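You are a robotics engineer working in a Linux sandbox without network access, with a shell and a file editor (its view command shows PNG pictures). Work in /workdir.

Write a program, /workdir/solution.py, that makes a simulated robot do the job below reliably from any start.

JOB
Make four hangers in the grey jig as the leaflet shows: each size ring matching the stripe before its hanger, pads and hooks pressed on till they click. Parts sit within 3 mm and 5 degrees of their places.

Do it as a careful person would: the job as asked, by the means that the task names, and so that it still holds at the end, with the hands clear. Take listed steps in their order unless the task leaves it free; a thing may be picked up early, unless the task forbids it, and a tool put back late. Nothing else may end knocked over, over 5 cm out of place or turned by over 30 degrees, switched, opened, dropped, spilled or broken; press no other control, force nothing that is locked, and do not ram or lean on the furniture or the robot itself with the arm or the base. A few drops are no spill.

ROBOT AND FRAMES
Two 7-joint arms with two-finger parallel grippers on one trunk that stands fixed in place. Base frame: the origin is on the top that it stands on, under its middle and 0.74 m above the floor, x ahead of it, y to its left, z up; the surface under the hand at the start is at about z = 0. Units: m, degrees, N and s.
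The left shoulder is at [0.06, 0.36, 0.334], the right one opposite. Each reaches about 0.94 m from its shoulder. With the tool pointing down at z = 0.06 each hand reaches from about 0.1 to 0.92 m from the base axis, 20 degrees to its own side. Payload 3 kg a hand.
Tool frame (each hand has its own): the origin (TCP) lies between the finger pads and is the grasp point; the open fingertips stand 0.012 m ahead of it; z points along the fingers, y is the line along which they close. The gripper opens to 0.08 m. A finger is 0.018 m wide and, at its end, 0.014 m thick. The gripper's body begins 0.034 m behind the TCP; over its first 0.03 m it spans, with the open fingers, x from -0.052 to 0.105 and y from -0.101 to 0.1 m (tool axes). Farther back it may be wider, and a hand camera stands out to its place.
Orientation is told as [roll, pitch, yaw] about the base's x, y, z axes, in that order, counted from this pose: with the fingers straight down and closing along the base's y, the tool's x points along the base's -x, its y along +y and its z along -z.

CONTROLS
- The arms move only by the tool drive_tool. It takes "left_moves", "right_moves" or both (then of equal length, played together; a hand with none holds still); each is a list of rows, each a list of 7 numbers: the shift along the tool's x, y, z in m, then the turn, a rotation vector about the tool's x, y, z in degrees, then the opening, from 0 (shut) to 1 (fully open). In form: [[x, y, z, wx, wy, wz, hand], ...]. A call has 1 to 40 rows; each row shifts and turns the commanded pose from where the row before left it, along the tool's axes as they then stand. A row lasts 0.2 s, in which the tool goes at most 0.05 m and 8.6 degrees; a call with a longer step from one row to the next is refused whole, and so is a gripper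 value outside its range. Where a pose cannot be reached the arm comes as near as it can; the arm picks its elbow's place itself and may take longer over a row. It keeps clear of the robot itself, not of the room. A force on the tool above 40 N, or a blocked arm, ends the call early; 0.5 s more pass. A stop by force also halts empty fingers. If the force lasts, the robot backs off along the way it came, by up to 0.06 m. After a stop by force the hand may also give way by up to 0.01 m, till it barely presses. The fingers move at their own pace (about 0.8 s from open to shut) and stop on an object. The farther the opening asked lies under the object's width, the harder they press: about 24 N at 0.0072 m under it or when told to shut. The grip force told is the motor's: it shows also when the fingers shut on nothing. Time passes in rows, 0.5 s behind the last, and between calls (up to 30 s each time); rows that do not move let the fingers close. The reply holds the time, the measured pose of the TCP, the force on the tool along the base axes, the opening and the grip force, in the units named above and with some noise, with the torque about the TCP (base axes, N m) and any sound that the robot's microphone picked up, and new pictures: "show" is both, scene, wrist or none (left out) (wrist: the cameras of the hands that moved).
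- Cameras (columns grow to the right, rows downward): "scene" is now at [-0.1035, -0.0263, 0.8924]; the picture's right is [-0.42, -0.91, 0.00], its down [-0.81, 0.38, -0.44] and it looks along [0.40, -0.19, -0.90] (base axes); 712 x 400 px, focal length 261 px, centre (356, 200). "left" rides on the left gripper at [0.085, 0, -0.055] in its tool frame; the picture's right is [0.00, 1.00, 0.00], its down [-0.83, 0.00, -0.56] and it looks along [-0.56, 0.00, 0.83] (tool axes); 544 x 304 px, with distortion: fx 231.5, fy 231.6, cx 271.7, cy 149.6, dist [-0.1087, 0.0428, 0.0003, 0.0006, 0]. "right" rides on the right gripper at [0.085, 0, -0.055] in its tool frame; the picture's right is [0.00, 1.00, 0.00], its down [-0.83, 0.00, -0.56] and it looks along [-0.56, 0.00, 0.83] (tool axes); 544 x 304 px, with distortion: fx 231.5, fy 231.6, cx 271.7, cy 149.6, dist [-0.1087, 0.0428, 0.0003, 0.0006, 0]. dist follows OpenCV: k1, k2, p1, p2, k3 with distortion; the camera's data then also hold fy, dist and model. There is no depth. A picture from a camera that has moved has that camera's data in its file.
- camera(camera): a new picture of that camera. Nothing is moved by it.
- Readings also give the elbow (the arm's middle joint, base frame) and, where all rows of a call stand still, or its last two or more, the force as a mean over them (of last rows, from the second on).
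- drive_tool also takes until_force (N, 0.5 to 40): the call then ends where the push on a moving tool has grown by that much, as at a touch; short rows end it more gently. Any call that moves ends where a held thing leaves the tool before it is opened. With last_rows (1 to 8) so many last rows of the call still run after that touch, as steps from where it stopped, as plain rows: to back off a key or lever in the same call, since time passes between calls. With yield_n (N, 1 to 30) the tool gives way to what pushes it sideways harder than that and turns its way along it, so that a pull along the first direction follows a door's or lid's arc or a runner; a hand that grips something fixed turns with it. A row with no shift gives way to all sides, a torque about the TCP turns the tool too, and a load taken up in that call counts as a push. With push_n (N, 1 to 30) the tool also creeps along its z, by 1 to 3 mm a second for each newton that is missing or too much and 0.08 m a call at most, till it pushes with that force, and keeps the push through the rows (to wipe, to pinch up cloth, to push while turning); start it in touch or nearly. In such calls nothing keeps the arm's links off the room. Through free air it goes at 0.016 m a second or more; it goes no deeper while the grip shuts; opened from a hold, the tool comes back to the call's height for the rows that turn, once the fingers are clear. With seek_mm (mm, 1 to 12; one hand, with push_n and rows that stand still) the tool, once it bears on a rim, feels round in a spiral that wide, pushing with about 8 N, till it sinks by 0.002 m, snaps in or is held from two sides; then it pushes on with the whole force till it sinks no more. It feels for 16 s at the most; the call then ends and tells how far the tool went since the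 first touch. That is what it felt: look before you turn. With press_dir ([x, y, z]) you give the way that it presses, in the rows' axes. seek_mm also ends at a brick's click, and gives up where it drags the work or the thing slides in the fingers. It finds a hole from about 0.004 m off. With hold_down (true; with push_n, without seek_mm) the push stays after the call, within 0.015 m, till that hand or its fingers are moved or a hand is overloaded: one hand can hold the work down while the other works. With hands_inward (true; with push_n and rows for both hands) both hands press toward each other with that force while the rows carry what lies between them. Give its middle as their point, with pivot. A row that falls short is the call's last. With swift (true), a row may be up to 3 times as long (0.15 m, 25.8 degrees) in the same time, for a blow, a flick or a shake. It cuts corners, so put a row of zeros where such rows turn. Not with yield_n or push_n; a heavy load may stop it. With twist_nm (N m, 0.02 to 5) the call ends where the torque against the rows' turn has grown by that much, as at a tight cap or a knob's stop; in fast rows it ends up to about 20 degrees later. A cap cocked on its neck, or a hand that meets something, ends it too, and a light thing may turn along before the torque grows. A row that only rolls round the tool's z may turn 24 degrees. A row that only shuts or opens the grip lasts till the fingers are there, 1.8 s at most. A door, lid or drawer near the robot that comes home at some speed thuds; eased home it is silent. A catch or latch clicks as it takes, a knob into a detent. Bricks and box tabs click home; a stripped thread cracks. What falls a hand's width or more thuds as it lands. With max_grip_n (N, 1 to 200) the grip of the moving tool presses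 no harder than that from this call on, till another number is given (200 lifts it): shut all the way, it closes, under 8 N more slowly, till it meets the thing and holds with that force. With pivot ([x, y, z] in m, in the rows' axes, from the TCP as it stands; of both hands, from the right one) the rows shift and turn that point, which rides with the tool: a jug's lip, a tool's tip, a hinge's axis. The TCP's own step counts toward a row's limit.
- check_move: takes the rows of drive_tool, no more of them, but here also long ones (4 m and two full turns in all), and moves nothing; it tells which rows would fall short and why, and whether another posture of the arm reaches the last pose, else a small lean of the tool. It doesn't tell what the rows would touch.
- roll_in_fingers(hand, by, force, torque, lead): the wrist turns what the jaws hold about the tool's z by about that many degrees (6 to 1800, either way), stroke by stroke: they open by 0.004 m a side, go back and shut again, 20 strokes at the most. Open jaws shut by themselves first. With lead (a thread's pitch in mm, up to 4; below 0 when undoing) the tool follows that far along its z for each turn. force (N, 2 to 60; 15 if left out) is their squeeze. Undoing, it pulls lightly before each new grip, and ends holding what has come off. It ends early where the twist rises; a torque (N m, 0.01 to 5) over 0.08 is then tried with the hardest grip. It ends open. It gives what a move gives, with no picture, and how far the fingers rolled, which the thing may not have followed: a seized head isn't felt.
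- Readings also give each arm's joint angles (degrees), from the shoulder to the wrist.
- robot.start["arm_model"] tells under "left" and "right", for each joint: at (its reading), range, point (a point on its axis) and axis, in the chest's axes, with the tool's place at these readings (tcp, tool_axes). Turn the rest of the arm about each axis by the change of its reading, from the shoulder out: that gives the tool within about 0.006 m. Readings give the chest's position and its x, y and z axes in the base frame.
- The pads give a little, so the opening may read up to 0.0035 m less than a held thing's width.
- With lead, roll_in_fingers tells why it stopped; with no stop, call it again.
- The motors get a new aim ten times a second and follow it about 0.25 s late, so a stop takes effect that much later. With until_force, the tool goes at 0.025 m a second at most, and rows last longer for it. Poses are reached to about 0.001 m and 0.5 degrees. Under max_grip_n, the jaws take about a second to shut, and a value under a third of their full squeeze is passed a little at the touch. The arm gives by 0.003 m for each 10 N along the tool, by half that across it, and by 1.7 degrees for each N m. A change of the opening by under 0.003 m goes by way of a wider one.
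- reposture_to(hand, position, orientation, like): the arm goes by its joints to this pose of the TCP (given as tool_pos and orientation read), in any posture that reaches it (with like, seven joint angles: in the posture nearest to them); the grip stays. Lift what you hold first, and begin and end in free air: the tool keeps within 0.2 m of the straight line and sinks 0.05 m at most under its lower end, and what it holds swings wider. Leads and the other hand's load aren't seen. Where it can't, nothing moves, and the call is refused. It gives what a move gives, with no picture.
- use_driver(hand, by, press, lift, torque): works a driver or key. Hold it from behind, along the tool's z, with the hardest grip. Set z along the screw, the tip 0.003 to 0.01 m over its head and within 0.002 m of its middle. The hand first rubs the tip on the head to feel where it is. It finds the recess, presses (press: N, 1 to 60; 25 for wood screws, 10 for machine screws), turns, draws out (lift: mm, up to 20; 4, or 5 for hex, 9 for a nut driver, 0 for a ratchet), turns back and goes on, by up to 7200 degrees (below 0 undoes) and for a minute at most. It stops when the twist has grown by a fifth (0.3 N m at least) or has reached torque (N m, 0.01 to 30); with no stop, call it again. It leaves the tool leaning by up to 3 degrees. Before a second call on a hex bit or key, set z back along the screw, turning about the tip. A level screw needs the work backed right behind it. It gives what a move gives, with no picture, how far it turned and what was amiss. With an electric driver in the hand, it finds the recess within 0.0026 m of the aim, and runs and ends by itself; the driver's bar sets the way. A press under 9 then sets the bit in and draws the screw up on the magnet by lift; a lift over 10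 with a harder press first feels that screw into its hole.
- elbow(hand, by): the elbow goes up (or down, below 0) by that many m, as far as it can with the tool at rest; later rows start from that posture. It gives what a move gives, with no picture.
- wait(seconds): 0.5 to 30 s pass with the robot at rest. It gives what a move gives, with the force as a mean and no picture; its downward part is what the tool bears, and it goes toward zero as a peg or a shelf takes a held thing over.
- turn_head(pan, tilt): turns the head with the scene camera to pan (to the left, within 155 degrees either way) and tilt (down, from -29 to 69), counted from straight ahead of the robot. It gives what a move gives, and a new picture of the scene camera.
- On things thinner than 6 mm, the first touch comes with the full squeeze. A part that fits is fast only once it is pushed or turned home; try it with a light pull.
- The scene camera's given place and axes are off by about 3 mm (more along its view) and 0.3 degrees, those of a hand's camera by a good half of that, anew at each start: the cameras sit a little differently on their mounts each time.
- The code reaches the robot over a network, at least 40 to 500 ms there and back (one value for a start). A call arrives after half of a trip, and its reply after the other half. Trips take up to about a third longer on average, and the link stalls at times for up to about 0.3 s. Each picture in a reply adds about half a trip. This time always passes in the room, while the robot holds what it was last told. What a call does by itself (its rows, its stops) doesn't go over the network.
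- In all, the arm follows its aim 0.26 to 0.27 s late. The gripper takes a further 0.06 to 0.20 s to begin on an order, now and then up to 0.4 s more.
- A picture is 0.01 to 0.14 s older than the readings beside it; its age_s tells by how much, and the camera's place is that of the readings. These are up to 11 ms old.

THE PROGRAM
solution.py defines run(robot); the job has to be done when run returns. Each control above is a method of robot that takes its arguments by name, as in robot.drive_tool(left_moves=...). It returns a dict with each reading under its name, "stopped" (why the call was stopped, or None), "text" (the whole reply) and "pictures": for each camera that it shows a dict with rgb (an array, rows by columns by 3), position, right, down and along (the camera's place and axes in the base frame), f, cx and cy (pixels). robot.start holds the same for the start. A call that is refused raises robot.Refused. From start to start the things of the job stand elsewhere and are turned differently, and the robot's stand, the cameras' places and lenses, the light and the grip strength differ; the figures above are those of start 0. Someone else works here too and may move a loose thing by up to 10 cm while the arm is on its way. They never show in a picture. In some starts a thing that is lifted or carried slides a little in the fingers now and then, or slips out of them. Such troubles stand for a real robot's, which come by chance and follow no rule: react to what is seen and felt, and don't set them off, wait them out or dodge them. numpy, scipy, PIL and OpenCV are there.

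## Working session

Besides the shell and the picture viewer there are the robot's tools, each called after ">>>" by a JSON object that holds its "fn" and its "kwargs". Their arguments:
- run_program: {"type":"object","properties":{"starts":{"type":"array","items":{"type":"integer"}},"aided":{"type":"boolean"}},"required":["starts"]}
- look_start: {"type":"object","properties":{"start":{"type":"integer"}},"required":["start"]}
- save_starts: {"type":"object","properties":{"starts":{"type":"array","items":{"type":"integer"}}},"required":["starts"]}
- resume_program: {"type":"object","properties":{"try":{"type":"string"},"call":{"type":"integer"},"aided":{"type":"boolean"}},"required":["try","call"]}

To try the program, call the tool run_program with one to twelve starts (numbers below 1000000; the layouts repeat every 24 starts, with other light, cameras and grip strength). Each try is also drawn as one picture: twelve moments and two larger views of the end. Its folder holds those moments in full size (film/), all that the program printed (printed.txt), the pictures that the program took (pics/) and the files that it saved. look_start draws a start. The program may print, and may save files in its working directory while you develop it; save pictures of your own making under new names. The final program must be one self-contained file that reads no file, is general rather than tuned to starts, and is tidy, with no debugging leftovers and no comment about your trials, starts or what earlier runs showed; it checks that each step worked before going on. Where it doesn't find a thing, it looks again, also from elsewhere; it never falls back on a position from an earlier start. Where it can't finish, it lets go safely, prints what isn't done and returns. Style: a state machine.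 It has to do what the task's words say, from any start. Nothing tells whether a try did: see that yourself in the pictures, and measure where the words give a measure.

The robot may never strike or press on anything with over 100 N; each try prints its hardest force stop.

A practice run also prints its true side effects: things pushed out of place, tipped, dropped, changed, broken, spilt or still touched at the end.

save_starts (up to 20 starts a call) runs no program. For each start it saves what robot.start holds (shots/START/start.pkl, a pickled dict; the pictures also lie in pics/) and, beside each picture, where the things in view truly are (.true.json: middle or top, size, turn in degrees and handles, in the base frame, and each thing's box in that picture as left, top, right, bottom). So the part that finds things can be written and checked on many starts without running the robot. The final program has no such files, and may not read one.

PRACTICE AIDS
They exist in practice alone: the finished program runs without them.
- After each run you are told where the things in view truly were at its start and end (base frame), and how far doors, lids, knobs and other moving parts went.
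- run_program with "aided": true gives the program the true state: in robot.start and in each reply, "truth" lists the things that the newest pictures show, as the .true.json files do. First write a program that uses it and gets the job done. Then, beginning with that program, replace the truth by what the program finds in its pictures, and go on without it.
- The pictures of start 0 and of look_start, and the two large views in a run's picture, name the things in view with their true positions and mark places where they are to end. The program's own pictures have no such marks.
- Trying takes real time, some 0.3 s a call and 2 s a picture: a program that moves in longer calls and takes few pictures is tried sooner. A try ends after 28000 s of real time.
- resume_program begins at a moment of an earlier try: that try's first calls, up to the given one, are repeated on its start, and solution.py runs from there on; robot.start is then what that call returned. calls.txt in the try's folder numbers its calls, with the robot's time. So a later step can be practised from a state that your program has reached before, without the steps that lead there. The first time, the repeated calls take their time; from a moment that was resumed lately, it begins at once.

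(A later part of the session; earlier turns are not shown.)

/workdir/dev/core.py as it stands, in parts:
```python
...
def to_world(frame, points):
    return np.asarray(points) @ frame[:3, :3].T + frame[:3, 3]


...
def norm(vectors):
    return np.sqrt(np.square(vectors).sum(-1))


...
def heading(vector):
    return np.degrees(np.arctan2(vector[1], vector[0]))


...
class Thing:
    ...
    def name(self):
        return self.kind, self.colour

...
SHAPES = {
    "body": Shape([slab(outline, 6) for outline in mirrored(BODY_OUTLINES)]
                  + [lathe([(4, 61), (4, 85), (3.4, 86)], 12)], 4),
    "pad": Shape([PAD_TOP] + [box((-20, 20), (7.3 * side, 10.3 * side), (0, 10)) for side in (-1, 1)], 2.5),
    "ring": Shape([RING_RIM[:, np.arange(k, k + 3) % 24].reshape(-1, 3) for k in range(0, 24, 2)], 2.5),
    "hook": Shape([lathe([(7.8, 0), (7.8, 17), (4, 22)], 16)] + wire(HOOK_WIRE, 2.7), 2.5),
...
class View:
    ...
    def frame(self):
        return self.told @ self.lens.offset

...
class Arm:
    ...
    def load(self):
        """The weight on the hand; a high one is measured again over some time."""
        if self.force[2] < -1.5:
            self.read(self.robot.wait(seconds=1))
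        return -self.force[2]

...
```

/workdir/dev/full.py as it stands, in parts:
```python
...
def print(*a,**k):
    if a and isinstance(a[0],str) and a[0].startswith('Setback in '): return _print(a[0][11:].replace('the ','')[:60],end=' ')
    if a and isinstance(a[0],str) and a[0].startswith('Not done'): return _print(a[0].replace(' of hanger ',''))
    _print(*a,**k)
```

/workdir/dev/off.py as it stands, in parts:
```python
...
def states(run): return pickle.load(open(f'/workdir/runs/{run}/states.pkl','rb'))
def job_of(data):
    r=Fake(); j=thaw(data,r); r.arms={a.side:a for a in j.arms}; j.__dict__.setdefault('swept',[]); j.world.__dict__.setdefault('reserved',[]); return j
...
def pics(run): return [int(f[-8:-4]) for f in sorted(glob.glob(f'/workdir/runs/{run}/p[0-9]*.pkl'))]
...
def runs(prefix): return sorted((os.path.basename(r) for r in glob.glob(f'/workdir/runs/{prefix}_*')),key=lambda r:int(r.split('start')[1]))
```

>>> {"fn": "run_program", "kwargs": {"starts": [102,104,105,109,110,111,112,119,114,115,116,117], "aided": true}}

```text
start 102: the program ran to its end; ended at 1616 s after 918 calls; force stops 0; side effects: none; picture: runs/038_start102/film.png
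truly, at the start (base frame, m): white hanger body middle [0.302, 0.245, 0.051], turned -90.0 degrees; yellow size ring middle [0.231, 0.403, 0.006], turned -44.0 degrees; white hanger body middle [0.346, 0.245, 0.051], turned -90.0 degrees; red size ring middle [0.213, 0.121, 0.011], turned -85.0 degrees; white hanger body middle [0.39, 0.245, 0.051], turned -90.0 degrees; green size ring middle [0.163, 0.395, 0.006], turned 68.0 degrees; white hanger body middle [0.434, 0.245, 0.051], turned -90.0 degrees; blue size ring middle [0.168, 0.045, 0.006], turned -14.0 degrees; grey shoulder pad middle [0.348, -0.369, 0.017], turned 61.0 degrees; grey shoulder pad middle [0.465, -0.54, 0.009], turned -20.0 degrees; grey shoulder pad middle [0.168, -0.34, 0.009], turned 83.0 degrees; grey shoulder pad middle [0.213, -0.25, 0.012], turned 102.0 degrees; black swivel hook middle [0.174, -0.162, 0.035], turned -72.0 degrees; grey shoulder pad middle [0.444, -0.254, 0.016], turned -8.0 degrees; grey shoulder pad middle [0.362, -0.299, 0.017], turned 92.0 degrees; grey shoulder pad middle [0.42, -0.355, 0.017], turned -3.0 degrees
truly, at the end (base frame, m): white hanger body middle [0.251, -0.06, 0.055], turned -90.0 degrees; yellow size ring middle [0.251, -0.06, 0.08], turned -65.0 degrees; white hanger body middle [0.307, -0.06, 0.055], turned -90.0 degrees; red size ring middle [0.307, -0.06, 0.08], turned -55.0 degrees; white hanger body middle [0.363, -0.06, 0.055], turned -90.0 degrees; green size ring middle [0.364, -0.059, 0.08], turned 105.0 degrees; white hanger body middle [0.419, -0.06, 0.055], turned -90.0 degrees; blue size ring middle [0.419, -0.06, 0.08], turned -5.0 degrees; grey shoulder pad middle [0.307, 0.04, 0.039], turned 90.0 degrees; grey shoulder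 pad middle [0.419, -0.16, 0.039], turned 91.0 degrees; black swivel hook middle [0.363, -0.06, 0.121], turned -90.0 degrees; grey shoulder pad middle [0.307, -0.16, 0.039], turned -90.0 degrees; grey shoulder pad middle [0.363, 0.04, 0.039], turned 90.0 degrees; black swivel hook middle [0.419, -0.06, 0.121], turned -90.0 degrees; grey shoulder pad middle [0.251, 0.04, 0.039], turned -90.0 degrees; grey shoulder pad middle [0.363, -0.16, 0.039], turned 90.0 degrees
[69] sweep pad [138] sweep ring [192] stage hook t0 [219] stage pad t22 [398] stage pad t0 [412] carry: stopped (right hand): held thing left tool; commanded [424] inspect: no pad is to be seen where it was [430] stage pad t180 [460] stage pad t180 [484] stage pad t180 [538] stage pad t91 [593] pick: ring is not where it was [603] inspect: no ring is to be seen where it was [740] stage hook t46 [820] stage hook t0 All four hangers are made.
calls 918 real 2094 cpu 257

start 104: the program ran to its end; ended at 1405 s after 776 calls; force stops 0; side effects: none; picture: runs/038_start104/film.png
truly, at the start (base frame, m): white hanger body middle [0.304, 0.245, 0.051], turned -90.0 degrees; yellow size ring middle [0.253, 0.343, 0.014], turned 127.0 degrees; white hanger body middle [0.348, 0.245, 0.051], turned -90.0 degrees; red size ring middle [0.265, 0.423, 0.006], turned 124.0 degrees; white hanger body middle [0.392, 0.245, 0.051], turned -90.0 degrees; green size ring middle [0.185, -0.067, 0.006], turned -59.0 degrees; white hanger body middle [0.436, 0.245, 0.051], turned -90.0 degrees; blue size ring middle [0.175, 0.059, 0.006], turned 8.0 degrees; grey shoulder pad middle [0.363, -0.432, 0.017], turned 16.0 degrees; grey shoulder pad middle [0.473, -0.526, 0.009], turned -20.0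 degrees; black swivel hook middle [0.465, -0.373, 0.033], turned -30.0 degrees; grey shoulder pad middle [0.276, -0.246, 0.017], turned -49.0 degrees; grey shoulder pad middle [0.135, -0.116, 0.009], turned 66.0 degrees; black swivel hook middle [0.366, -0.551, 0.016], turned 160.0 degrees; grey shoulder pad middle [0.243, -0.49, 0.017], turned -112.0 degrees; black swivel hook middle [0.471, -0.296, 0.035], turned -127.0 degrees
truly, at the end (base frame, m): white hanger body middle [0.251, -0.059, 0.055], turned -90.0 degrees; yellow size ring middle [0.25, -0.059, 0.08], turned 139.0 degrees; white hanger body middle [0.307, -0.06, 0.055], turned -90.0 degrees; red size ring middle [0.307, -0.06, 0.08], turned 127.0 degrees; white hanger body middle [0.363, -0.059, 0.055], turned -90.0 degrees; green size ring middle [0.363, -0.059, 0.08], turned -56.0 degrees; white hanger body middle [0.419, -0.06, 0.055], turned -90.0 degrees; blue size ring middle [0.419, -0.06, 0.08], turned 1.0 degrees; grey shoulder pad middle [0.363, 0.041, 0.039], turned 90.0 degrees; grey shoulder pad middle [0.251, -0.159, 0.039], turned -90.0 degrees; black swivel hook middle [0.419, -0.06, 0.121], turned -90.0 degrees; grey shoulder pad middle [0.419, 0.04, 0.039], turned -90.0 degrees; grey shoulder pad middle [0.419, -0.16, 0.039], turned 90.0 degrees; black swivel hook middle [0.251, -0.059, 0.121], turned -90.0 degrees; grey shoulder pad middle [0.307, 0.04, 0.039], turned -90.0 degrees; grey shoulder pad middle [0.25, 0.041, 0.039], turned -90.0 degrees
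[203] stage hook t0 [231] pick: pad is not where it was [240] inspect: no pad is to be seen where it was [366] stage hook t77 [412] stage pad t0 [556] carry: left arm has no free path [557] carry: left arm has no free path [558] carry: left arm has no free path [559] stage ring t12 [598] stage hook t48 [621] stage hook t96 All four hangers are made.
calls 776 real 1808 cpu 200

start 105: the program ran to its end; ended at 1270 s after 752 calls; force stops 0; side effects: none; picture: runs/038_start105/film.png
truly, at the start (base frame, m): white hanger body middle [0.302, 0.345, 0.051], turned -90.0 degrees; yellow size ring middle [0.132, 0.129, 0.006], turned 105.0 degrees; white hanger body middle [0.346, 0.345, 0.051], turned -90.0 degrees; red size ring middle [0.212, 0.307, 0.011], turned -159.0 degrees; white hanger body middle [0.39, 0.345, 0.051], turned -90.0 degrees; green size ring middle [0.214, 0.231, 0.011], turned -114.0 degrees; white hanger body middle [0.434, 0.345, 0.051], turned -90.0 degrees; grey shoulder pad middle [0.156, 0.033, 0.009], turned -173.0 degrees; grey shoulder pad middle [0.253, -0.487, 0.009], turned 102.0 degrees; black swivel hook middle [0.454, -0.282, 0.035], turned 57.0 degrees; grey shoulder pad middle [0.47, -0.22, 0.009], turned -144.0 degrees; grey shoulder pad middle [0.259, -0.315, 0.017], turned 180.0 degrees; black swivel hook middle [0.461, -0.443, 0.035], turned 29.0 degrees; grey shoulder pad middle [0.415, -0.138, 0.017], turned -35.0 degrees; grey shoulder pad middle [0.345, -0.481, 0.009], turned 31.0 degrees; black swivel hook middle [0.175, -0.161, 0.035], turned -25.0 degrees
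truly, at the end (base frame, m): white hanger body middle [0.251, 0.04, 0.055], turned -90.0 degrees; yellow size ring middle [0.251, 0.039, 0.08], turned 78.0 degrees; white hanger body middle [0.307, 0.04, 0.055], turned -90.0 degrees; red size ring middle [0.307, 0.04, 0.08], turned -146.0 degrees; white hanger body middle [0.363, 0.04, 0.055], turned -90.0 degrees; green size ring middle [0.363, 0.04, 0.08], turned -119.0 degrees; white hanger body middle [0.419, 0.041, 0.055], turned -90.0 degrees; blue size ring middle [0.419, 0.041, 0.08], turned 100.0 degrees; grey shoulder pad middle [0.307, -0.06, 0.039], turned 90.0 degrees; grey shoulder pad middle [0.363, -0.06, 0.039], turned 90.0 degrees; black swivel hook middle [0.307, 0.04, 0.121], turned -90.0 degrees; grey shoulder pad middle [0.251, 0.14, 0.039], turned 90.0 degrees; grey shoulder pad middle [0.419, 0.141, 0.039], turned -90.0 degrees; black swivel hook middle [0.419, 0.041, 0.121], turned -91.0 degrees; grey shoulder pad middle [0.251, -0.06, 0.039], turned 91.0 degrees; grey shoulder pad middle [0.419, -0.059, 0.039], turned 90.0 degrees
[148] stage pad t0 [184] pick: pad is not where it was [195] inspect: no pad is to be seen where it was [327] stage pad t1 [407] stage pad t0 [419] [419] carry: pad slipped out of fingers [432] stage hook t0 [688] stage hook t0 All four hangers are made.
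calls 752 real 1651 cpu 135

start 109: the program ran to its end; ended at 1247 s after 679 calls; force stops 0; side effects: none; picture: runs/038_start109/film.png
truly, at the start (base frame, m): white hanger body middle [0.302, 0.445, 0.051], turned -90.0 degrees; white hanger body middle [0.346, 0.445, 0.051], turned -90.0 degrees; red size ring middle [0.262, 0.469, 0.014], turned -69.0 degrees; white hanger body middle [0.39, 0.445, 0.051], turned -90.0 degrees; green size ring middle [0.159, 0.117, 0.006], turned 24.0 degrees; white hanger body middle [0.434, 0.445, 0.051], turned -90.0 degrees; blue size ring middle [0.302, 0.619, 0.006], turned -86.0 degrees; grey shoulder pad middle [0.168, -0.209, 0.009], turned 101.0 degrees; grey shoulder pad middle [0.454, -0.05, 0.014], turned 166.0 degrees; black swivel hook middle [0.322, -0.217, 0.043], turned -6.0 degrees; grey shoulder pad middle [0.415, -0.367, 0.009], turned -163.0 degrees; grey shoulder pad middle [0.448, -0.258, 0.015], turned 163.0 degrees; black swivel hook middle [0.331, -0.386, 0.035], turned -155.0 degrees; grey shoulder pad middle [0.171, -0.091, 0.009], turned 174.0 degrees; grey shoulder pad middle [0.327, -0.142, 0.017], turned 71.0 degrees; black swivel hook middle [0.274, -0.089, 0.043], turned 45.0 degrees
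truly, at the end (base frame, m): white hanger body middle [0.251, 0.14, 0.055], turned -90.0 degrees; yellow size ring middle [0.251, 0.14, 0.08], turned 105.0 degrees; white hanger body middle [0.307, 0.14, 0.055], turned -90.0 degrees; red size ring middle [0.307, 0.14, 0.08], turned -144.0 degrees; white hanger body middle [0.363, 0.141, 0.055], turned -90.0 degrees; green size ring middle [0.363, 0.141, 0.08], turned 26.0 degrees; white hanger body middle [0.418, 0.141, 0.055], turned -90.0 degrees; blue size ring middle [0.418, 0.14, 0.08], turned -100.0 degrees; grey shoulder pad middle [0.418, 0.241, 0.039], turned 90.0 degrees; grey shoulder pad middle [0.307, 0.04, 0.039], turned -90.0 degrees; black swivel hook middle [0.307, 0.14, 0.121], turned -90.0 degrees; grey shoulder pad middle [0.363, 0.241, 0.039], turned -90.0 degrees; grey shoulder pad middle [0.251, 0.04, 0.039], turned -90.0 degrees; black swivel hook middle [0.418, 0.141, 0.121], turned -89.0 degrees; grey shoulder pad middle [0.418, 0.041, 0.039], turned -90.0 degrees; grey shoulder pad middle [0.363, 0.041, 0.039], turned 90.0 degrees
[55] [55] carry: body slid in fingers [73] sweep ring [266] stage hook t0 [377] stage hook t0 All four hangers are made.
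calls 679 real 1644 cpu 123

start 110: the program ran to its end; ended at 1577 s after 847 calls; force stops 0; side effects: none; picture: runs/038_start110/film.png
truly, at the start (base frame, m): white hanger body middle [0.302, 0.345, 0.051], turned -90.0 degrees; yellow size ring middle [0.482, 0.355, 0.006], turned -65.0 degrees; white hanger body middle [0.346, 0.345, 0.051], turned -90.0 degrees; red size ring middle [0.191, 0.339, 0.006], turned -156.0 degrees; white hanger body middle [0.39, 0.345, 0.051], turned -90.0 degrees; green size ring middle [0.188, 0.048, 0.006], turned 57.0 degrees; white hanger body middle [0.434, 0.345, 0.051], turned -90.0 degrees; blue size ring middle [0.262, 0.406, 0.014], turned 46.0 degrees; grey shoulder pad middle [0.449, -0.183, 0.014], turned -1.0 degrees; grey shoulder pad middle [0.162, -0.142, 0.009], turned -155.0 degrees; black swivel hook middle [0.387, -0.447, 0.035], turned 133.0 degrees; grey shoulder pad middle [0.124, -0.066, 0.009], turned 164.0 degrees; black swivel hook middle [0.375, -0.201, 0.043], turned 153.0 degrees; grey shoulder pad middle [0.228, -0.192, 0.017], turned -50.0 degrees; grey shoulder pad middle [0.321, -0.376, 0.017], turned -45.0 degrees; black swivel hook middle [0.31, -0.303, 0.043], turned 168.0 degrees
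truly, at the end (base frame, m): white hanger body middle [0.251, 0.04, 0.055], turned -90.0 degrees; yellow size ring middle [0.251, 0.041, 0.08], turned 7.0 degrees; white hanger body middle [0.307, 0.04, 0.055], turned -90.0 degrees; red size ring middle [0.307, 0.039, 0.08], turned -91.0 degrees; white hanger body middle [0.363, 0.041, 0.055], turned -90.0 degrees; green size ring middle [0.364, 0.041, 0.08], turned 51.0 degrees; white hanger body middle [0.419, 0.041, 0.055], turned -90.0 degrees; blue size ring middle [0.419, 0.041, 0.08], turned 49.0 degrees; grey shoulder pad middle [0.363, 0.141, 0.039], turned -90.0 degrees; grey shoulder pad middle [0.419, -0.059, 0.039], turned -90.0 degrees; black swivel hook middle [0.419, 0.041, 0.121], turned -90.0 degrees; grey shoulder pad middle [0.307, -0.06, 0.039], turned -90.0 degrees; grey shoulder pad middle [0.307, 0.14, 0.039], turned 90.0 degrees; black swivel hook middle [0.363, 0.041, 0.121], turned -91.0 degrees; grey shoulder pad middle [0.363, -0.059, 0.039], turned -90.0 degrees; grey shoulder pad middle [0.419, 0.141, 0.039], turned -89.0 degrees
[67] sweep ring [107] sweep pad [184] stage hook t0 [293] stage pad t30 [366] stage pad t0 [442] stage pad t0 [574] stage ring t0 [581] pick: left hand met something [587] stage ring t0 [659] pick: right hand met something [760] stage hook t0 All four hangers are made.
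calls 847 real 1906 cpu 180

start 111: the program ran to its end; ended at 1788 s after 882 calls; force stops 0; side effects: none; picture: runs/038_start111/film.png
truly, at the start (base frame, m): white hanger body middle [0.292, 0.453, 0.051], turned -88.0 degrees; white hanger body middle [0.336, 0.454, 0.051], turned -88.0 degrees; red size ring middle [0.218, 0.378, 0.014], turned -113.0 degrees; white hanger body middle [0.38, 0.456, 0.051], turned -88.0 degrees; green size ring middle [0.328, 0.634, 0.006], turned -128.0 degrees; white hanger body middle [0.424, 0.458, 0.051], turned -88.0 degrees; blue size ring middle [0.236, 0.319, 0.014], turned -75.0 degrees; grey shoulder pad middle [0.34, -0.071, 0.017], turned -177.0 degrees; grey shoulder pad middle [0.405, -0.31, 0.016], turned 112.0 degrees; black swivel hook middle [0.162, -0.03, 0.035], turned 140.0 degrees; grey shoulder pad middle [0.174, 0.043, 0.009], turned 125.0 degrees; grey shoulder pad middle [0.457, -0.309, 0.012], turned 121.0 degrees; black swivel hook middle [0.181, -0.202, 0.006], turned -106.0 degrees; grey shoulder pad middle [0.222, -0.13, 0.017], turned -165.0 degrees; grey shoulder pad middle [0.254, -0.188, 0.017], turned 180.0 degrees; black swivel hook middle [0.281, -0.395, 0.035], turned 50.0 degrees
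truly, at the end (base frame, m): white hanger body middle [0.251, 0.14, 0.055], turned -90.0 degrees; yellow size ring middle [0.25, 0.141, 0.08], turned -95.0 degrees; white hanger body middle [0.307, 0.14, 0.055], turned -90.0 degrees; red size ring middle [0.306, 0.14, 0.08], turned -165.0 degrees; white hanger body middle [0.362, 0.141, 0.055], turned -90.0 degrees; green size ring middle [0.363, 0.14, 0.08], turned -156.0 degrees; white hanger body middle [0.419, 0.14, 0.055], turned -90.0 degrees; blue size ring middle [0.419, 0.14, 0.08], turned -83.0 degrees; grey shoulder pad middle [0.307, 0.24, 0.039], turned 90.0 degrees; grey shoulder pad middle [0.25, 0.24, 0.039], turned 90.0 degrees; black swivel hook middle [0.362, 0.141, 0.121], turned -89.0 degrees; grey shoulder pad middle [0.362, 0.241, 0.039], turned -90.0 degrees; grey shoulder pad middle [0.307, 0.04, 0.039], turned -90.0 degrees; black swivel hook middle [0.307, 0.14, 0.121], turned -90.0 degrees; grey shoulder pad middle [0.419, 0.04, 0.039], turned -90.0 degrees; grey shoulder pad middle [0.419, 0.24, 0.039], turned -90.0 degrees
[188] carry: stopped (left hand): held thing left tool; commanded  [198] inspect: no pad is to be seen where it was [229] stage pad t0 [287] carry: stopped (right hand): held thing left tool; commanded [298] inspect: no pad is to be seen where it was [397] stage pad t90 [419] stage pad t90 [445] stage pad t32 [468] stage pad t22 [562] pick: ring is not where it was [688] stage hook t96 [721] stage hook t96 [780] pick: hook is not where it was All four hangers are made.
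calls 882 real 2020 cpu 179

start 112: the program ran to its end; ended at 1380 s after 806 calls; force stops 0; side effects: none; picture: runs/038_start112/film.png
truly, at the start (base frame, m): white hanger body middle [0.302, 0.245, 0.051], turned -90.0 degrees; white hanger body middle [0.346, 0.245, 0.051], turned -90.0 degrees; red size ring middle [0.059, 0.187, 0.006], turned 0.0 degrees; white hanger body middle [0.39, 0.245, 0.051], turned -90.0 degrees; green size ring middle [0.195, 0.352, 0.006], turned -152.0 degrees; white hanger body middle [0.434, 0.245, 0.051], turned -90.0 degrees; blue size ring middle [0.17, -0.033, 0.006], turned -40.0 degrees; grey shoulder pad middle [0.4, -0.28, 0.017], turned 22.0 degrees; grey shoulder pad middle [0.165, -0.237, 0.009], turned -121.0 degrees; grey shoulder pad middle [0.364, -0.366, 0.017], turned 81.0 degrees; black swivel hook middle [0.19, -0.339, 0.035], turned 72.0 degrees; grey shoulder pad middle [0.164, -0.111, 0.009], turned -101.0 degrees; grey shoulder pad middle [0.389, -0.589, 0.009], turned 132.0 degrees; black swivel hook middle [0.428, -0.4, 0.043], turned -157.0 degrees; grey shoulder pad middle [0.298, -0.421, 0.017], turned 49.0 degrees; grey shoulder pad middle [0.301, -0.533, 0.011], turned -16.0 degrees
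truly, at the end (base frame, m): white hanger body middle [0.251, -0.06, 0.055], turned -90.0 degrees; yellow size ring middle [0.251, -0.06, 0.08], turned 65.0 degrees; white hanger body middle [0.307, -0.059, 0.055], turned -90.0 degrees; red size ring middle [0.307, -0.059, 0.08], turned 0.0 degrees; white hanger body middle [0.363, -0.06, 0.055], turned -90.0 degrees; green size ring middle [0.362, -0.06, 0.08], turned -171.0 degrees; white hanger body middle [0.419, -0.059, 0.055], turned -90.0 degrees; blue size ring middle [0.419, -0.06, 0.08], turned -36.0 degrees; grey shoulder pad middle [0.307, 0.041, 0.039], turned 90.0 degrees; grey shoulder pad middle [0.307, -0.159, 0.039], turned 90.0 degrees; black swivel hook middle [0.307, -0.059, 0.121], turned -90.0 degrees; grey shoulder pad middle [0.251, -0.16, 0.039], turned -90.0 degrees; grey shoulder pad middle [0.363, 0.04, 0.039], turned 91.0 degrees; black swivel hook middle [0.419, -0.059, 0.121], turned -90.0 degrees; grey shoulder pad middle [0.419, -0.159, 0.039], turned -90.0 degrees; grey shoulder pad middle [0.363, -0.16, 0.039], turned 90.0 degrees
[69] sweep hook [87] sweep ring [290] stage pad t0 [372] stage pad t90 [498] stage ring t0 [577] stage hook t96 [603] stage hook t96 [632] stage hook t96 All four hangers are made.
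calls 806 real 1770 cpu 147

start 119: the program ran to its end; ended at 1294 s after 720 calls; force stops 0; side effects: none; picture: runs/038_start119/film.png
truly, at the start (base frame, m): white hanger body middle [0.302, 0.245, 0.051], turned -90.0 degrees; yellow size ring middle [0.156, -0.119, 0.006], turned 58.0 degrees; white hanger body middle [0.346, 0.245, 0.051], turned -90.0 degrees; red size ring middle [0.109, 0.195, 0.006], turned -147.0 degrees; white hanger body middle [0.39, 0.245, 0.051], turned -90.0 degrees; green size ring middle [0.367, 0.435, 0.006], turned 39.0 degrees; white hanger body middle [0.434, 0.245, 0.051], turned -90.0 degrees; blue size ring middle [0.086, 0.252, 0.006], turned 80.0 degrees; grey shoulder pad middle [0.453, -0.404, 0.014], turned 165.0 degrees; grey shoulder pad middle [0.312, -0.388, 0.017], turned -152.0 degrees; black swivel hook middle [0.091, -0.051, 0.035], turned 133.0 degrees; grey shoulder pad middle [0.4, -0.567, 0.009], turned 1.0 degrees; grey shoulder pad middle [0.303, -0.564, 0.009], turned -32.0 degrees; black swivel hook middle [0.455, -0.288, 0.035], turned -4.0 degrees; grey shoulder pad middle [0.467, -0.539, 0.009], turned 135.0 degrees; grey shoulder pad middle [0.358, -0.5, 0.017], turned -81.0 degrees
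truly, at the end (base frame, m): white hanger body middle [0.251, -0.059, 0.055], turned -90.0 degrees; yellow size ring middle [0.251, -0.059, 0.08], turned 59.0 degrees; white hanger body middle [0.307, -0.059, 0.055], turned -90.0 degrees; red size ring middle [0.307, -0.059, 0.08], turned -73.0 degrees; white hanger body middle [0.363, -0.06, 0.055], turned -90.0 degrees; green size ring middle [0.363, -0.061, 0.08], turned 52.0 degrees; white hanger body middle [0.419, -0.06, 0.055], turned -90.0 degrees; blue size ring middle [0.419, -0.061, 0.08], turned 86.0 degrees; grey shoulder pad middle [0.251, -0.159, 0.039], turned -90.0 degrees; grey shoulder pad middle [0.419, 0.04, 0.039], turned -90.0 degrees; black swivel hook middle [0.419, -0.06, 0.121], turned -89.0 degrees; grey shoulder pad middle [0.419, -0.16, 0.039], turned 90.0 degrees; grey shoulder pad middle [0.251, 0.041, 0.039], turned 90.0 degrees; black swivel hook middle [0.307, -0.059, 0.121], turned -90.0 degrees; grey shoulder pad middle [0.307, 0.041, 0.039], turned 90.0 degrees; grey shoulder pad middle [0.363, -0.16, 0.039], turned -90.0 degrees
[69] sweep ring [180] pick: pad is not where it was [193] inspect: no pad is to be seen where it was [274] stage pad t0 [390] stage pad t14 [641] stage hook t0 All four hangers are made.
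calls 720 real 1748 cpu 149

start 114: the program ran to its end; ended at 1330 s after 819 calls; force stops 0; side effects: none; picture: runs/038_start114/film.png
truly, at the start (base frame, m): white hanger body middle [0.302, 0.445, 0.051], turned -90.0 degrees; yellow size ring middle [0.246, 0.308, 0.014], turned 128.0 degrees; white hanger body middle [0.346, 0.445, 0.051], turned -90.0 degrees; white hanger body middle [0.39, 0.445, 0.051], turned -90.0 degrees; white hanger body middle [0.434, 0.445, 0.051], turned -90.0 degrees; grey shoulder pad middle [0.281, -0.038, 0.017], turned 60.0 degrees; grey shoulder pad middle [0.474, -0.238, 0.009], turned -129.0 degrees; black swivel hook middle [0.413, -0.075, 0.043], turned 171.0 degrees; grey shoulder pad middle [0.191, -0.175, 0.009], turned 135.0 degrees; grey shoulder pad middle [0.381, -0.176, 0.017], turned -162.0 degrees; black swivel hook middle [0.423, -0.367, 0.035], turned -1.0 degrees; grey shoulder pad middle [0.478, -0.137, 0.009], turned -109.0 degrees; grey shoulder pad middle [0.278, -0.199, 0.017], turned -150.0 degrees; black swivel hook middle [0.176, -0.062, 0.035], turned 159.0 degrees; grey shoulder pad middle [0.351, -0.061, 0.017], turned -2.0 degrees; grey shoulder pad middle [0.102, -0.135, 0.009], turned 67.0 degrees
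truly, at the end (base frame, m): white hanger body middle [0.251, 0.14, 0.055], turned -90.0 degrees; yellow size ring middle [0.251, 0.14, 0.08], turned 126.0 degrees; white hanger body middle [0.306, 0.14, 0.055], turned -90.0 degrees; red size ring middle [0.306, 0.14, 0.08], turned -39.0 degrees; white hanger body middle [0.362, 0.14, 0.055], turned -90.0 degrees; green size ring middle [0.363, 0.14, 0.08], turned 146.0 degrees; white hanger body middle [0.418, 0.141, 0.055], turned -90.0 degrees; blue size ring middle [0.419, 0.141, 0.08], turned 100.0 degrees; grey shoulder pad middle [0.363, 0.04, 0.039], turned 90.0 degrees; grey shoulder pad middle [0.306, 0.24, 0.039], turned 90.0 degrees; black swivel hook middle [0.418, 0.141, 0.121], turned -90.0 degrees; grey shoulder pad middle [0.419, 0.041, 0.039], turned 90.0 degrees; grey shoulder pad middle [0.418, 0.241, 0.039], turned -89.0 degrees; black swivel hook middle [0.362, 0.14, 0.121], turned -90.0 degrees; grey shoulder pad middle [0.251, 0.24, 0.039], turned -90.0 degrees; grey shoulder pad middle [0.251, 0.04, 0.039], turned -90.0 degrees
[273] pick: left hand met something [410] stage pad t0 [417] pick: pad is not where it was [427] stage pad t0 [480] stage pad t0 [568] pick: ring is not where it was All four hangers are made.
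calls 819 real 1669 cpu 130

start 115: the program ran to its end; ended at 1793 s after 851 calls; force stops 0; side effects: none; picture: runs/038_start115/film.png
truly, at the start (base frame, m): white hanger body middle [0.298, 0.148, 0.051], turned -92.0 degrees; yellow size ring middle [0.128, 0.105, 0.006], turned 8.0 degrees; white hanger body middle [0.342, 0.146, 0.051], turned -92.0 degrees; red size ring middle [0.041, 0.109, 0.006], turned 88.0 degrees; white hanger body middle [0.386, 0.144, 0.051], turned -92.0 degrees; green size ring middle [0.234, 0.187, 0.014], turned -32.0 degrees; white hanger body middle [0.43, 0.142, 0.051], turned -92.0 degrees; blue size ring middle [0.177, 0.06, 0.006], turned -118.0 degrees; grey shoulder pad middle [0.182, -0.171, 0.009], turned -79.0 degrees; grey shoulder pad middle [0.177, -0.365, 0.009], turned -148.0 degrees; black swivel hook middle [0.467, -0.472, 0.035], turned -174.0 degrees; grey shoulder pad middle [0.39, -0.548, 0.017], turned -142.0 degrees; grey shoulder pad middle [0.349, -0.378, 0.017], turned 103.0 degrees; black swivel hook middle [0.156, -0.252, 0.035], turned -22.0 degrees; grey shoulder pad middle [0.334, -0.513, 0.017], turned 12.0 degrees; grey shoulder pad middle [0.436, -0.658, 0.009], turned 28.0 degrees
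truly, at the end (base frame, m): white hanger body middle [0.251, -0.16, 0.055], turned -90.0 degrees; yellow size ring middle [0.25, -0.16, 0.08], turned 5.0 degrees; white hanger body middle [0.307, -0.159, 0.055], turned -90.0 degrees; red size ring middle [0.307, -0.159, 0.08], turned 68.0 degrees; white hanger body middle [0.363, -0.16, 0.055], turned -90.0 degrees; green size ring middle [0.363, -0.16, 0.08], turned -39.0 degrees; white hanger body middle [0.419, -0.16, 0.055], turned -90.0 degrees; blue size ring middle [0.419, -0.16, 0.08], turned -97.0 degrees; grey shoulder pad middle [0.307, -0.059, 0.039], turned -90.0 degrees; grey shoulder pad middle [0.307, -0.259, 0.039], turned 90.0 degrees; black swivel hook middle [0.419, -0.16, 0.121], turned -90.0 degrees; grey shoulder pad middle [0.251, -0.06, 0.039], turned -90.0 degrees; grey shoulder pad middle [0.419, -0.06, 0.039], turned 90.0 degrees; black swivel hook middle [0.363, -0.16, 0.121], turned -90.0 degrees; grey shoulder pad middle [0.363, -0.06, 0.039], turned -90.0 degrees; grey shoulder pad middle [0.251, -0.26, 0.039], turned 91.0 degrees
[48] sweep pad [160] stage pad t0 [236] stage pad t0 [241] pick: pad is not where it was [251] inspect: no pad is to be seen where it was [333] stage pad t0 [395] stage pad t0 [446] stage pad t0 [619] stage hook t86 [669] stage hook t0 [744] stage hook t0 [766] stage hook t0 All four hangers are made.
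calls 851 real 2086 cpu 219

start 116: the program ran to its end; ended at 1539 s after 823 calls; force stops 0; side effects: none; picture: runs/038_start116/film.png
truly, at the start (base frame, m): white hanger body middle [0.302, 0.445, 0.051], turned -90.0 degrees; yellow size ring middle [0.483, 0.439, 0.006], turned -103.0 degrees; white hanger body middle [0.346, 0.445, 0.051], turned -90.0 degrees; red size ring middle [0.174, 0.317, 0.006], turned 171.0 degrees; white hanger body middle [0.39, 0.445, 0.051], turned -90.0 degrees; green size ring middle [0.119, 0.081, 0.006], turned 122.0 degrees; white hanger body middle [0.434, 0.445, 0.051], turned -90.0 degrees; blue size ring middle [0.305, 0.62, 0.006], turned -52.0 degrees; grey shoulder pad middle [0.268, -0.145, 0.017], turned 60.0 degrees; grey shoulder pad middle [0.313, -0.291, 0.017], turned 152.0 degrees; black swivel hook middle [0.467, 0.13, 0.035], turned 89.0 degrees; grey shoulder pad middle [0.17, -0.212, 0.009], turned -147.0 degrees; grey shoulder pad middle [0.479, -0.279, 0.009], turned 91.0 degrees; black swivel hook middle [0.472, -0.162, 0.035], turned 59.0 degrees; grey shoulder pad middle [0.186, -0.074, 0.009], turned 9.0 degrees; grey shoulder pad middle [0.311, -0.033, 0.017], turned 4.0 degrees
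truly, at the end (base frame, m): white hanger body middle [0.251, 0.139, 0.055], turned -90.0 degrees; yellow size ring middle [0.25, 0.139, 0.08], turned -2.0 degrees; white hanger body middle [0.306, 0.139, 0.055], turned -90.0 degrees; red size ring middle [0.307, 0.138, 0.08], turned -179.0 degrees; white hanger body middle [0.363, 0.139, 0.055], turned -89.0 degrees; green size ring middle [0.363, 0.139, 0.08], turned 123.0 degrees; white hanger body middle [0.419, 0.139, 0.055], turned -90.0 degrees; blue size ring middle [0.419, 0.139, 0.08], turned -58.0 degrees; grey shoulder pad middle [0.419, 0.039, 0.039], turned 91.0 degrees; grey shoulder pad middle [0.418, 0.239, 0.039], turned 91.0 degrees; black swivel hook middle [0.306, 0.139, 0.121], turned -90.0 degrees; grey shoulder pad middle [0.251, 0.039, 0.039], turned 91.0 degrees; grey shoulder pad middle [0.25, 0.239, 0.039], turned 91.0 degrees; black swivel hook middle [0.251, 0.139, 0.121], turned -89.0 degrees; grey shoulder pad middle [0.362, 0.239, 0.039], turned 91.0 degrees; grey shoulder pad middle [0.306, 0.239, 0.039], turned 90.0 degrees
[71] sweep ring [270] pick: pad is not where it was [279] inspect: no pad is to be seen where it was [347] stage hook t0 [376] stage hook t0 [410] stage hook t0 [432] stage pad t0 [593] stage ring t0 [604] carry: stopped (left hand): held thing left tool; commanded  [614] inspect: no ring is to be seen where it was [697] stage hook t0 [748] stage hook t0 All four hangers are made.
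calls 823 real 1952 cpu 171

start 117: the program ran to its end; ended at 1798 s after 800 calls; force stops 0; side effects: none; picture: runs/038_start117/film.png
truly, at the start (base frame, m): white hanger body middle [0.302, 0.445, 0.051], turned -90.0 degrees; white hanger body middle [0.346, 0.445, 0.051], turned -90.0 degrees; white hanger body middle [0.39, 0.445, 0.051], turned -90.0 degrees; green size ring middle [0.476, 0.516, 0.011], turned 84.0 degrees; white hanger body middle [0.434, 0.445, 0.051], turned -90.0 degrees; blue size ring middle [0.244, 0.579, 0.014], turned -71.0 degrees; grey shoulder pad middle [0.231, -0.247, 0.017], turned -137.0 degrees; grey shoulder pad middle [0.397, -0.094, 0.017], turned -93.0 degrees; black swivel hook middle [0.476, -0.316, 0.035], turned 27.0 degrees; grey shoulder pad middle [0.191, -0.34, 0.009], turned -131.0 degrees; grey shoulder pad middle [0.409, -0.152, 0.017], turned -149.0 degrees; black swivel hook middle [0.161, -0.133, 0.035], turned -65.0 degrees; grey shoulder pad middle [0.355, -0.338, 0.009], turned -167.0 degrees; grey shoulder pad middle [0.457, -0.045, 0.012], turned 134.0 degrees; black swivel hook middle [0.267, -0.362, 0.035], turned -96.0 degrees; grey shoulder pad middle [0.268, -0.13, 0.017], turned -158.0 degrees
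truly, at the end (base frame, m): white hanger body middle [0.251, 0.14, 0.055], turned -90.0 degrees; yellow size ring middle [0.251, 0.141, 0.08], turned 123.0 degrees; white hanger body middle [0.307, 0.14, 0.055], turned 90.0 degrees; red size ring middle [0.307, 0.14, 0.08], turned -113.0 degrees; white hanger body middle [0.362, 0.14, 0.055], turned -90.0 degrees; green size ring middle [0.363, 0.14, 0.08], turned -46.0 degrees; white hanger body middle [0.418, 0.14, 0.055], turned -90.0 degrees; blue size ring middle [0.419, 0.141, 0.08], turned -36.0 degrees; grey shoulder pad middle [0.307, 0.04, 0.039], turned 90.0 degrees; grey shoulder pad middle [0.362, 0.24, 0.039], turned -90.0 degrees; black swivel hook middle [0.251, 0.14, 0.121], turned -90.0 degrees; grey shoulder pad middle [0.25, 0.24, 0.039], turned 90.0 degrees; grey shoulder pad middle [0.418, 0.04, 0.039], turned -90.0 degrees; black swivel hook middle [0.418, 0.14, 0.121], turned -90.0 degrees; grey shoulder pad middle [0.251, 0.04, 0.039], turned -89.0 degrees; grey shoulder pad middle [0.307, 0.24, 0.039], turned -90.0 degrees
[69] sweep pad [110] sweep ring [137] carry: left arm cannot reach down [206] stage hook t0 [233] stage pad t0 [261] pick: pad is not where it was [272] inspect: no pad is to be seen where it was [398] stage pad t21 [469] stage pad t0 [565] pick: left arm cannot reach down [629] stage ring t34 All four hangers are made.
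calls 800 real 1971 cpu 156
```

```bash
cd /workdir/dev && export OMP_NUM_THREADS=1 OPENBLAS_NUM_THREADS=1 && cp -r ../src ../src_038 && cat > q38.py <<'E'
from off import *
for r in runs('037')+runs('038'):
    if not os.path.exists(f'/workdir/runs/{r}/states.pkl'): continue
    j=job_of(states(r)[-1][2]); seen={}
    for k in pics(r)[::-1]:
        T=pickle.load(open(f'/workdir/runs/{r}/p{k:04d}.pkl','rb'))['truth'] or []
        for s in j.seats:
            m=to_world(s.frame,SHAPES[s.name[0]].middle)
            for t in T:
                if s not in seen and t['name'].endswith(s.name[0]) and t['name'].startswith(s.name[1]) and norm(m-t['centre'])<.012:
                    yaw=0 if s.name[0]=='ring' else (t['yaw']-heading(s.frame[:,0])+90)%(360 if s.name[0]=='hook' else 180)-90
                    seen[s]=(norm(m-t['centre'])*1e3,abs(yaw),t['tilt'])
    print(r,len(seen),np.max(list(seen.values()),0).round(1),[s.label for s in j.seats if s not in seen])
E
python q38.py; ls ../runs/038_start117/film ../runs/038_start117/pics | head -30 | tr '\n' ' '
```

```text
037_start96 17 [1.7 1.  0. ] ['pad of hanger 4', 'hook of hanger 3', 'hook of hanger 4']
037_start98 19 [2. 1. 0.] ['hook of hanger 4']
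037_start103 18 [1.3 0.7 0. ] ['hook of hanger 1', 'hook of hanger 3']
037_start107 16 [1.7 0.6 0. ] ['pad of hanger 2', 'pad of hanger 4', 'hook of hanger 2', 'hook of hanger 4']
038_start102 17 [1.7 0.9 0. ] ['pad of hanger 4', 'hook of hanger 3', 'hook of hanger 4']
038_start104 17 [1.3 0.  0. ] ['pad of hanger 2', 'pad of hanger 3', 'hook of hanger 3']
038_start105 17 [1.4 1.1 0. ] ['pad of hanger 2', 'pad of hanger 3', 'hook of hanger 4']
038_start109 16 [1.9 0.8 0. ] ['pad of hanger 3', 'pad of hanger 4', 'hook of hanger 2', 'hook of hanger 4']
038_start110 18 [1.7 1.1 0. ] ['pad of hanger 4', 'hook of hanger 3']
038_start111 17 [1. 1. 0.] ['pad of hanger 2', 'pad of hanger 4', 'hook of hanger 4']
038_start112 19 [2.  0.8 0. ] ['hook of hanger 4']
038_start114 18 [1.2 0.9 0. ] ['hook of hanger 3', 'hook of hanger 4']
038_start115 18 [1.5 1.  0. ] ['hook of hanger 3', 'hook of hanger 4']
038_start116 16 [1.8 0.7 0. ] ['pad of hanger 2', 'pad of hanger 3', 'hook of hanger 1', 'hook of hanger 2']
038_start117 18 [1.2 0.9 0. ] ['hook of hanger 2', 'hook of hanger 3']
038_start119 16 [1.3 1.  0. ] ['pad of hanger 2', 'pad of hanger 3', 'hook of hanger 2', 'hook of hanger 4']
../runs/038_start117/film: 00_0s.png 01_46s.png 02_115s.png 03_190s.png 04_275s.png 05_437s.png 06_599s.png 07_867s.png 08_1016s.png 09_1251s.png 10_1463s.png 11_1798s.png  ../runs/038_start117/pics: 000_left.json 000_left.png 000_right.json 000_right.png 000_scene.json 000_scene.png 007_left.json 007_left.png 009_left.json 009_left.png 012_left.json 012_left.png 014_left.json 014_left.png 017_left.json 
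```

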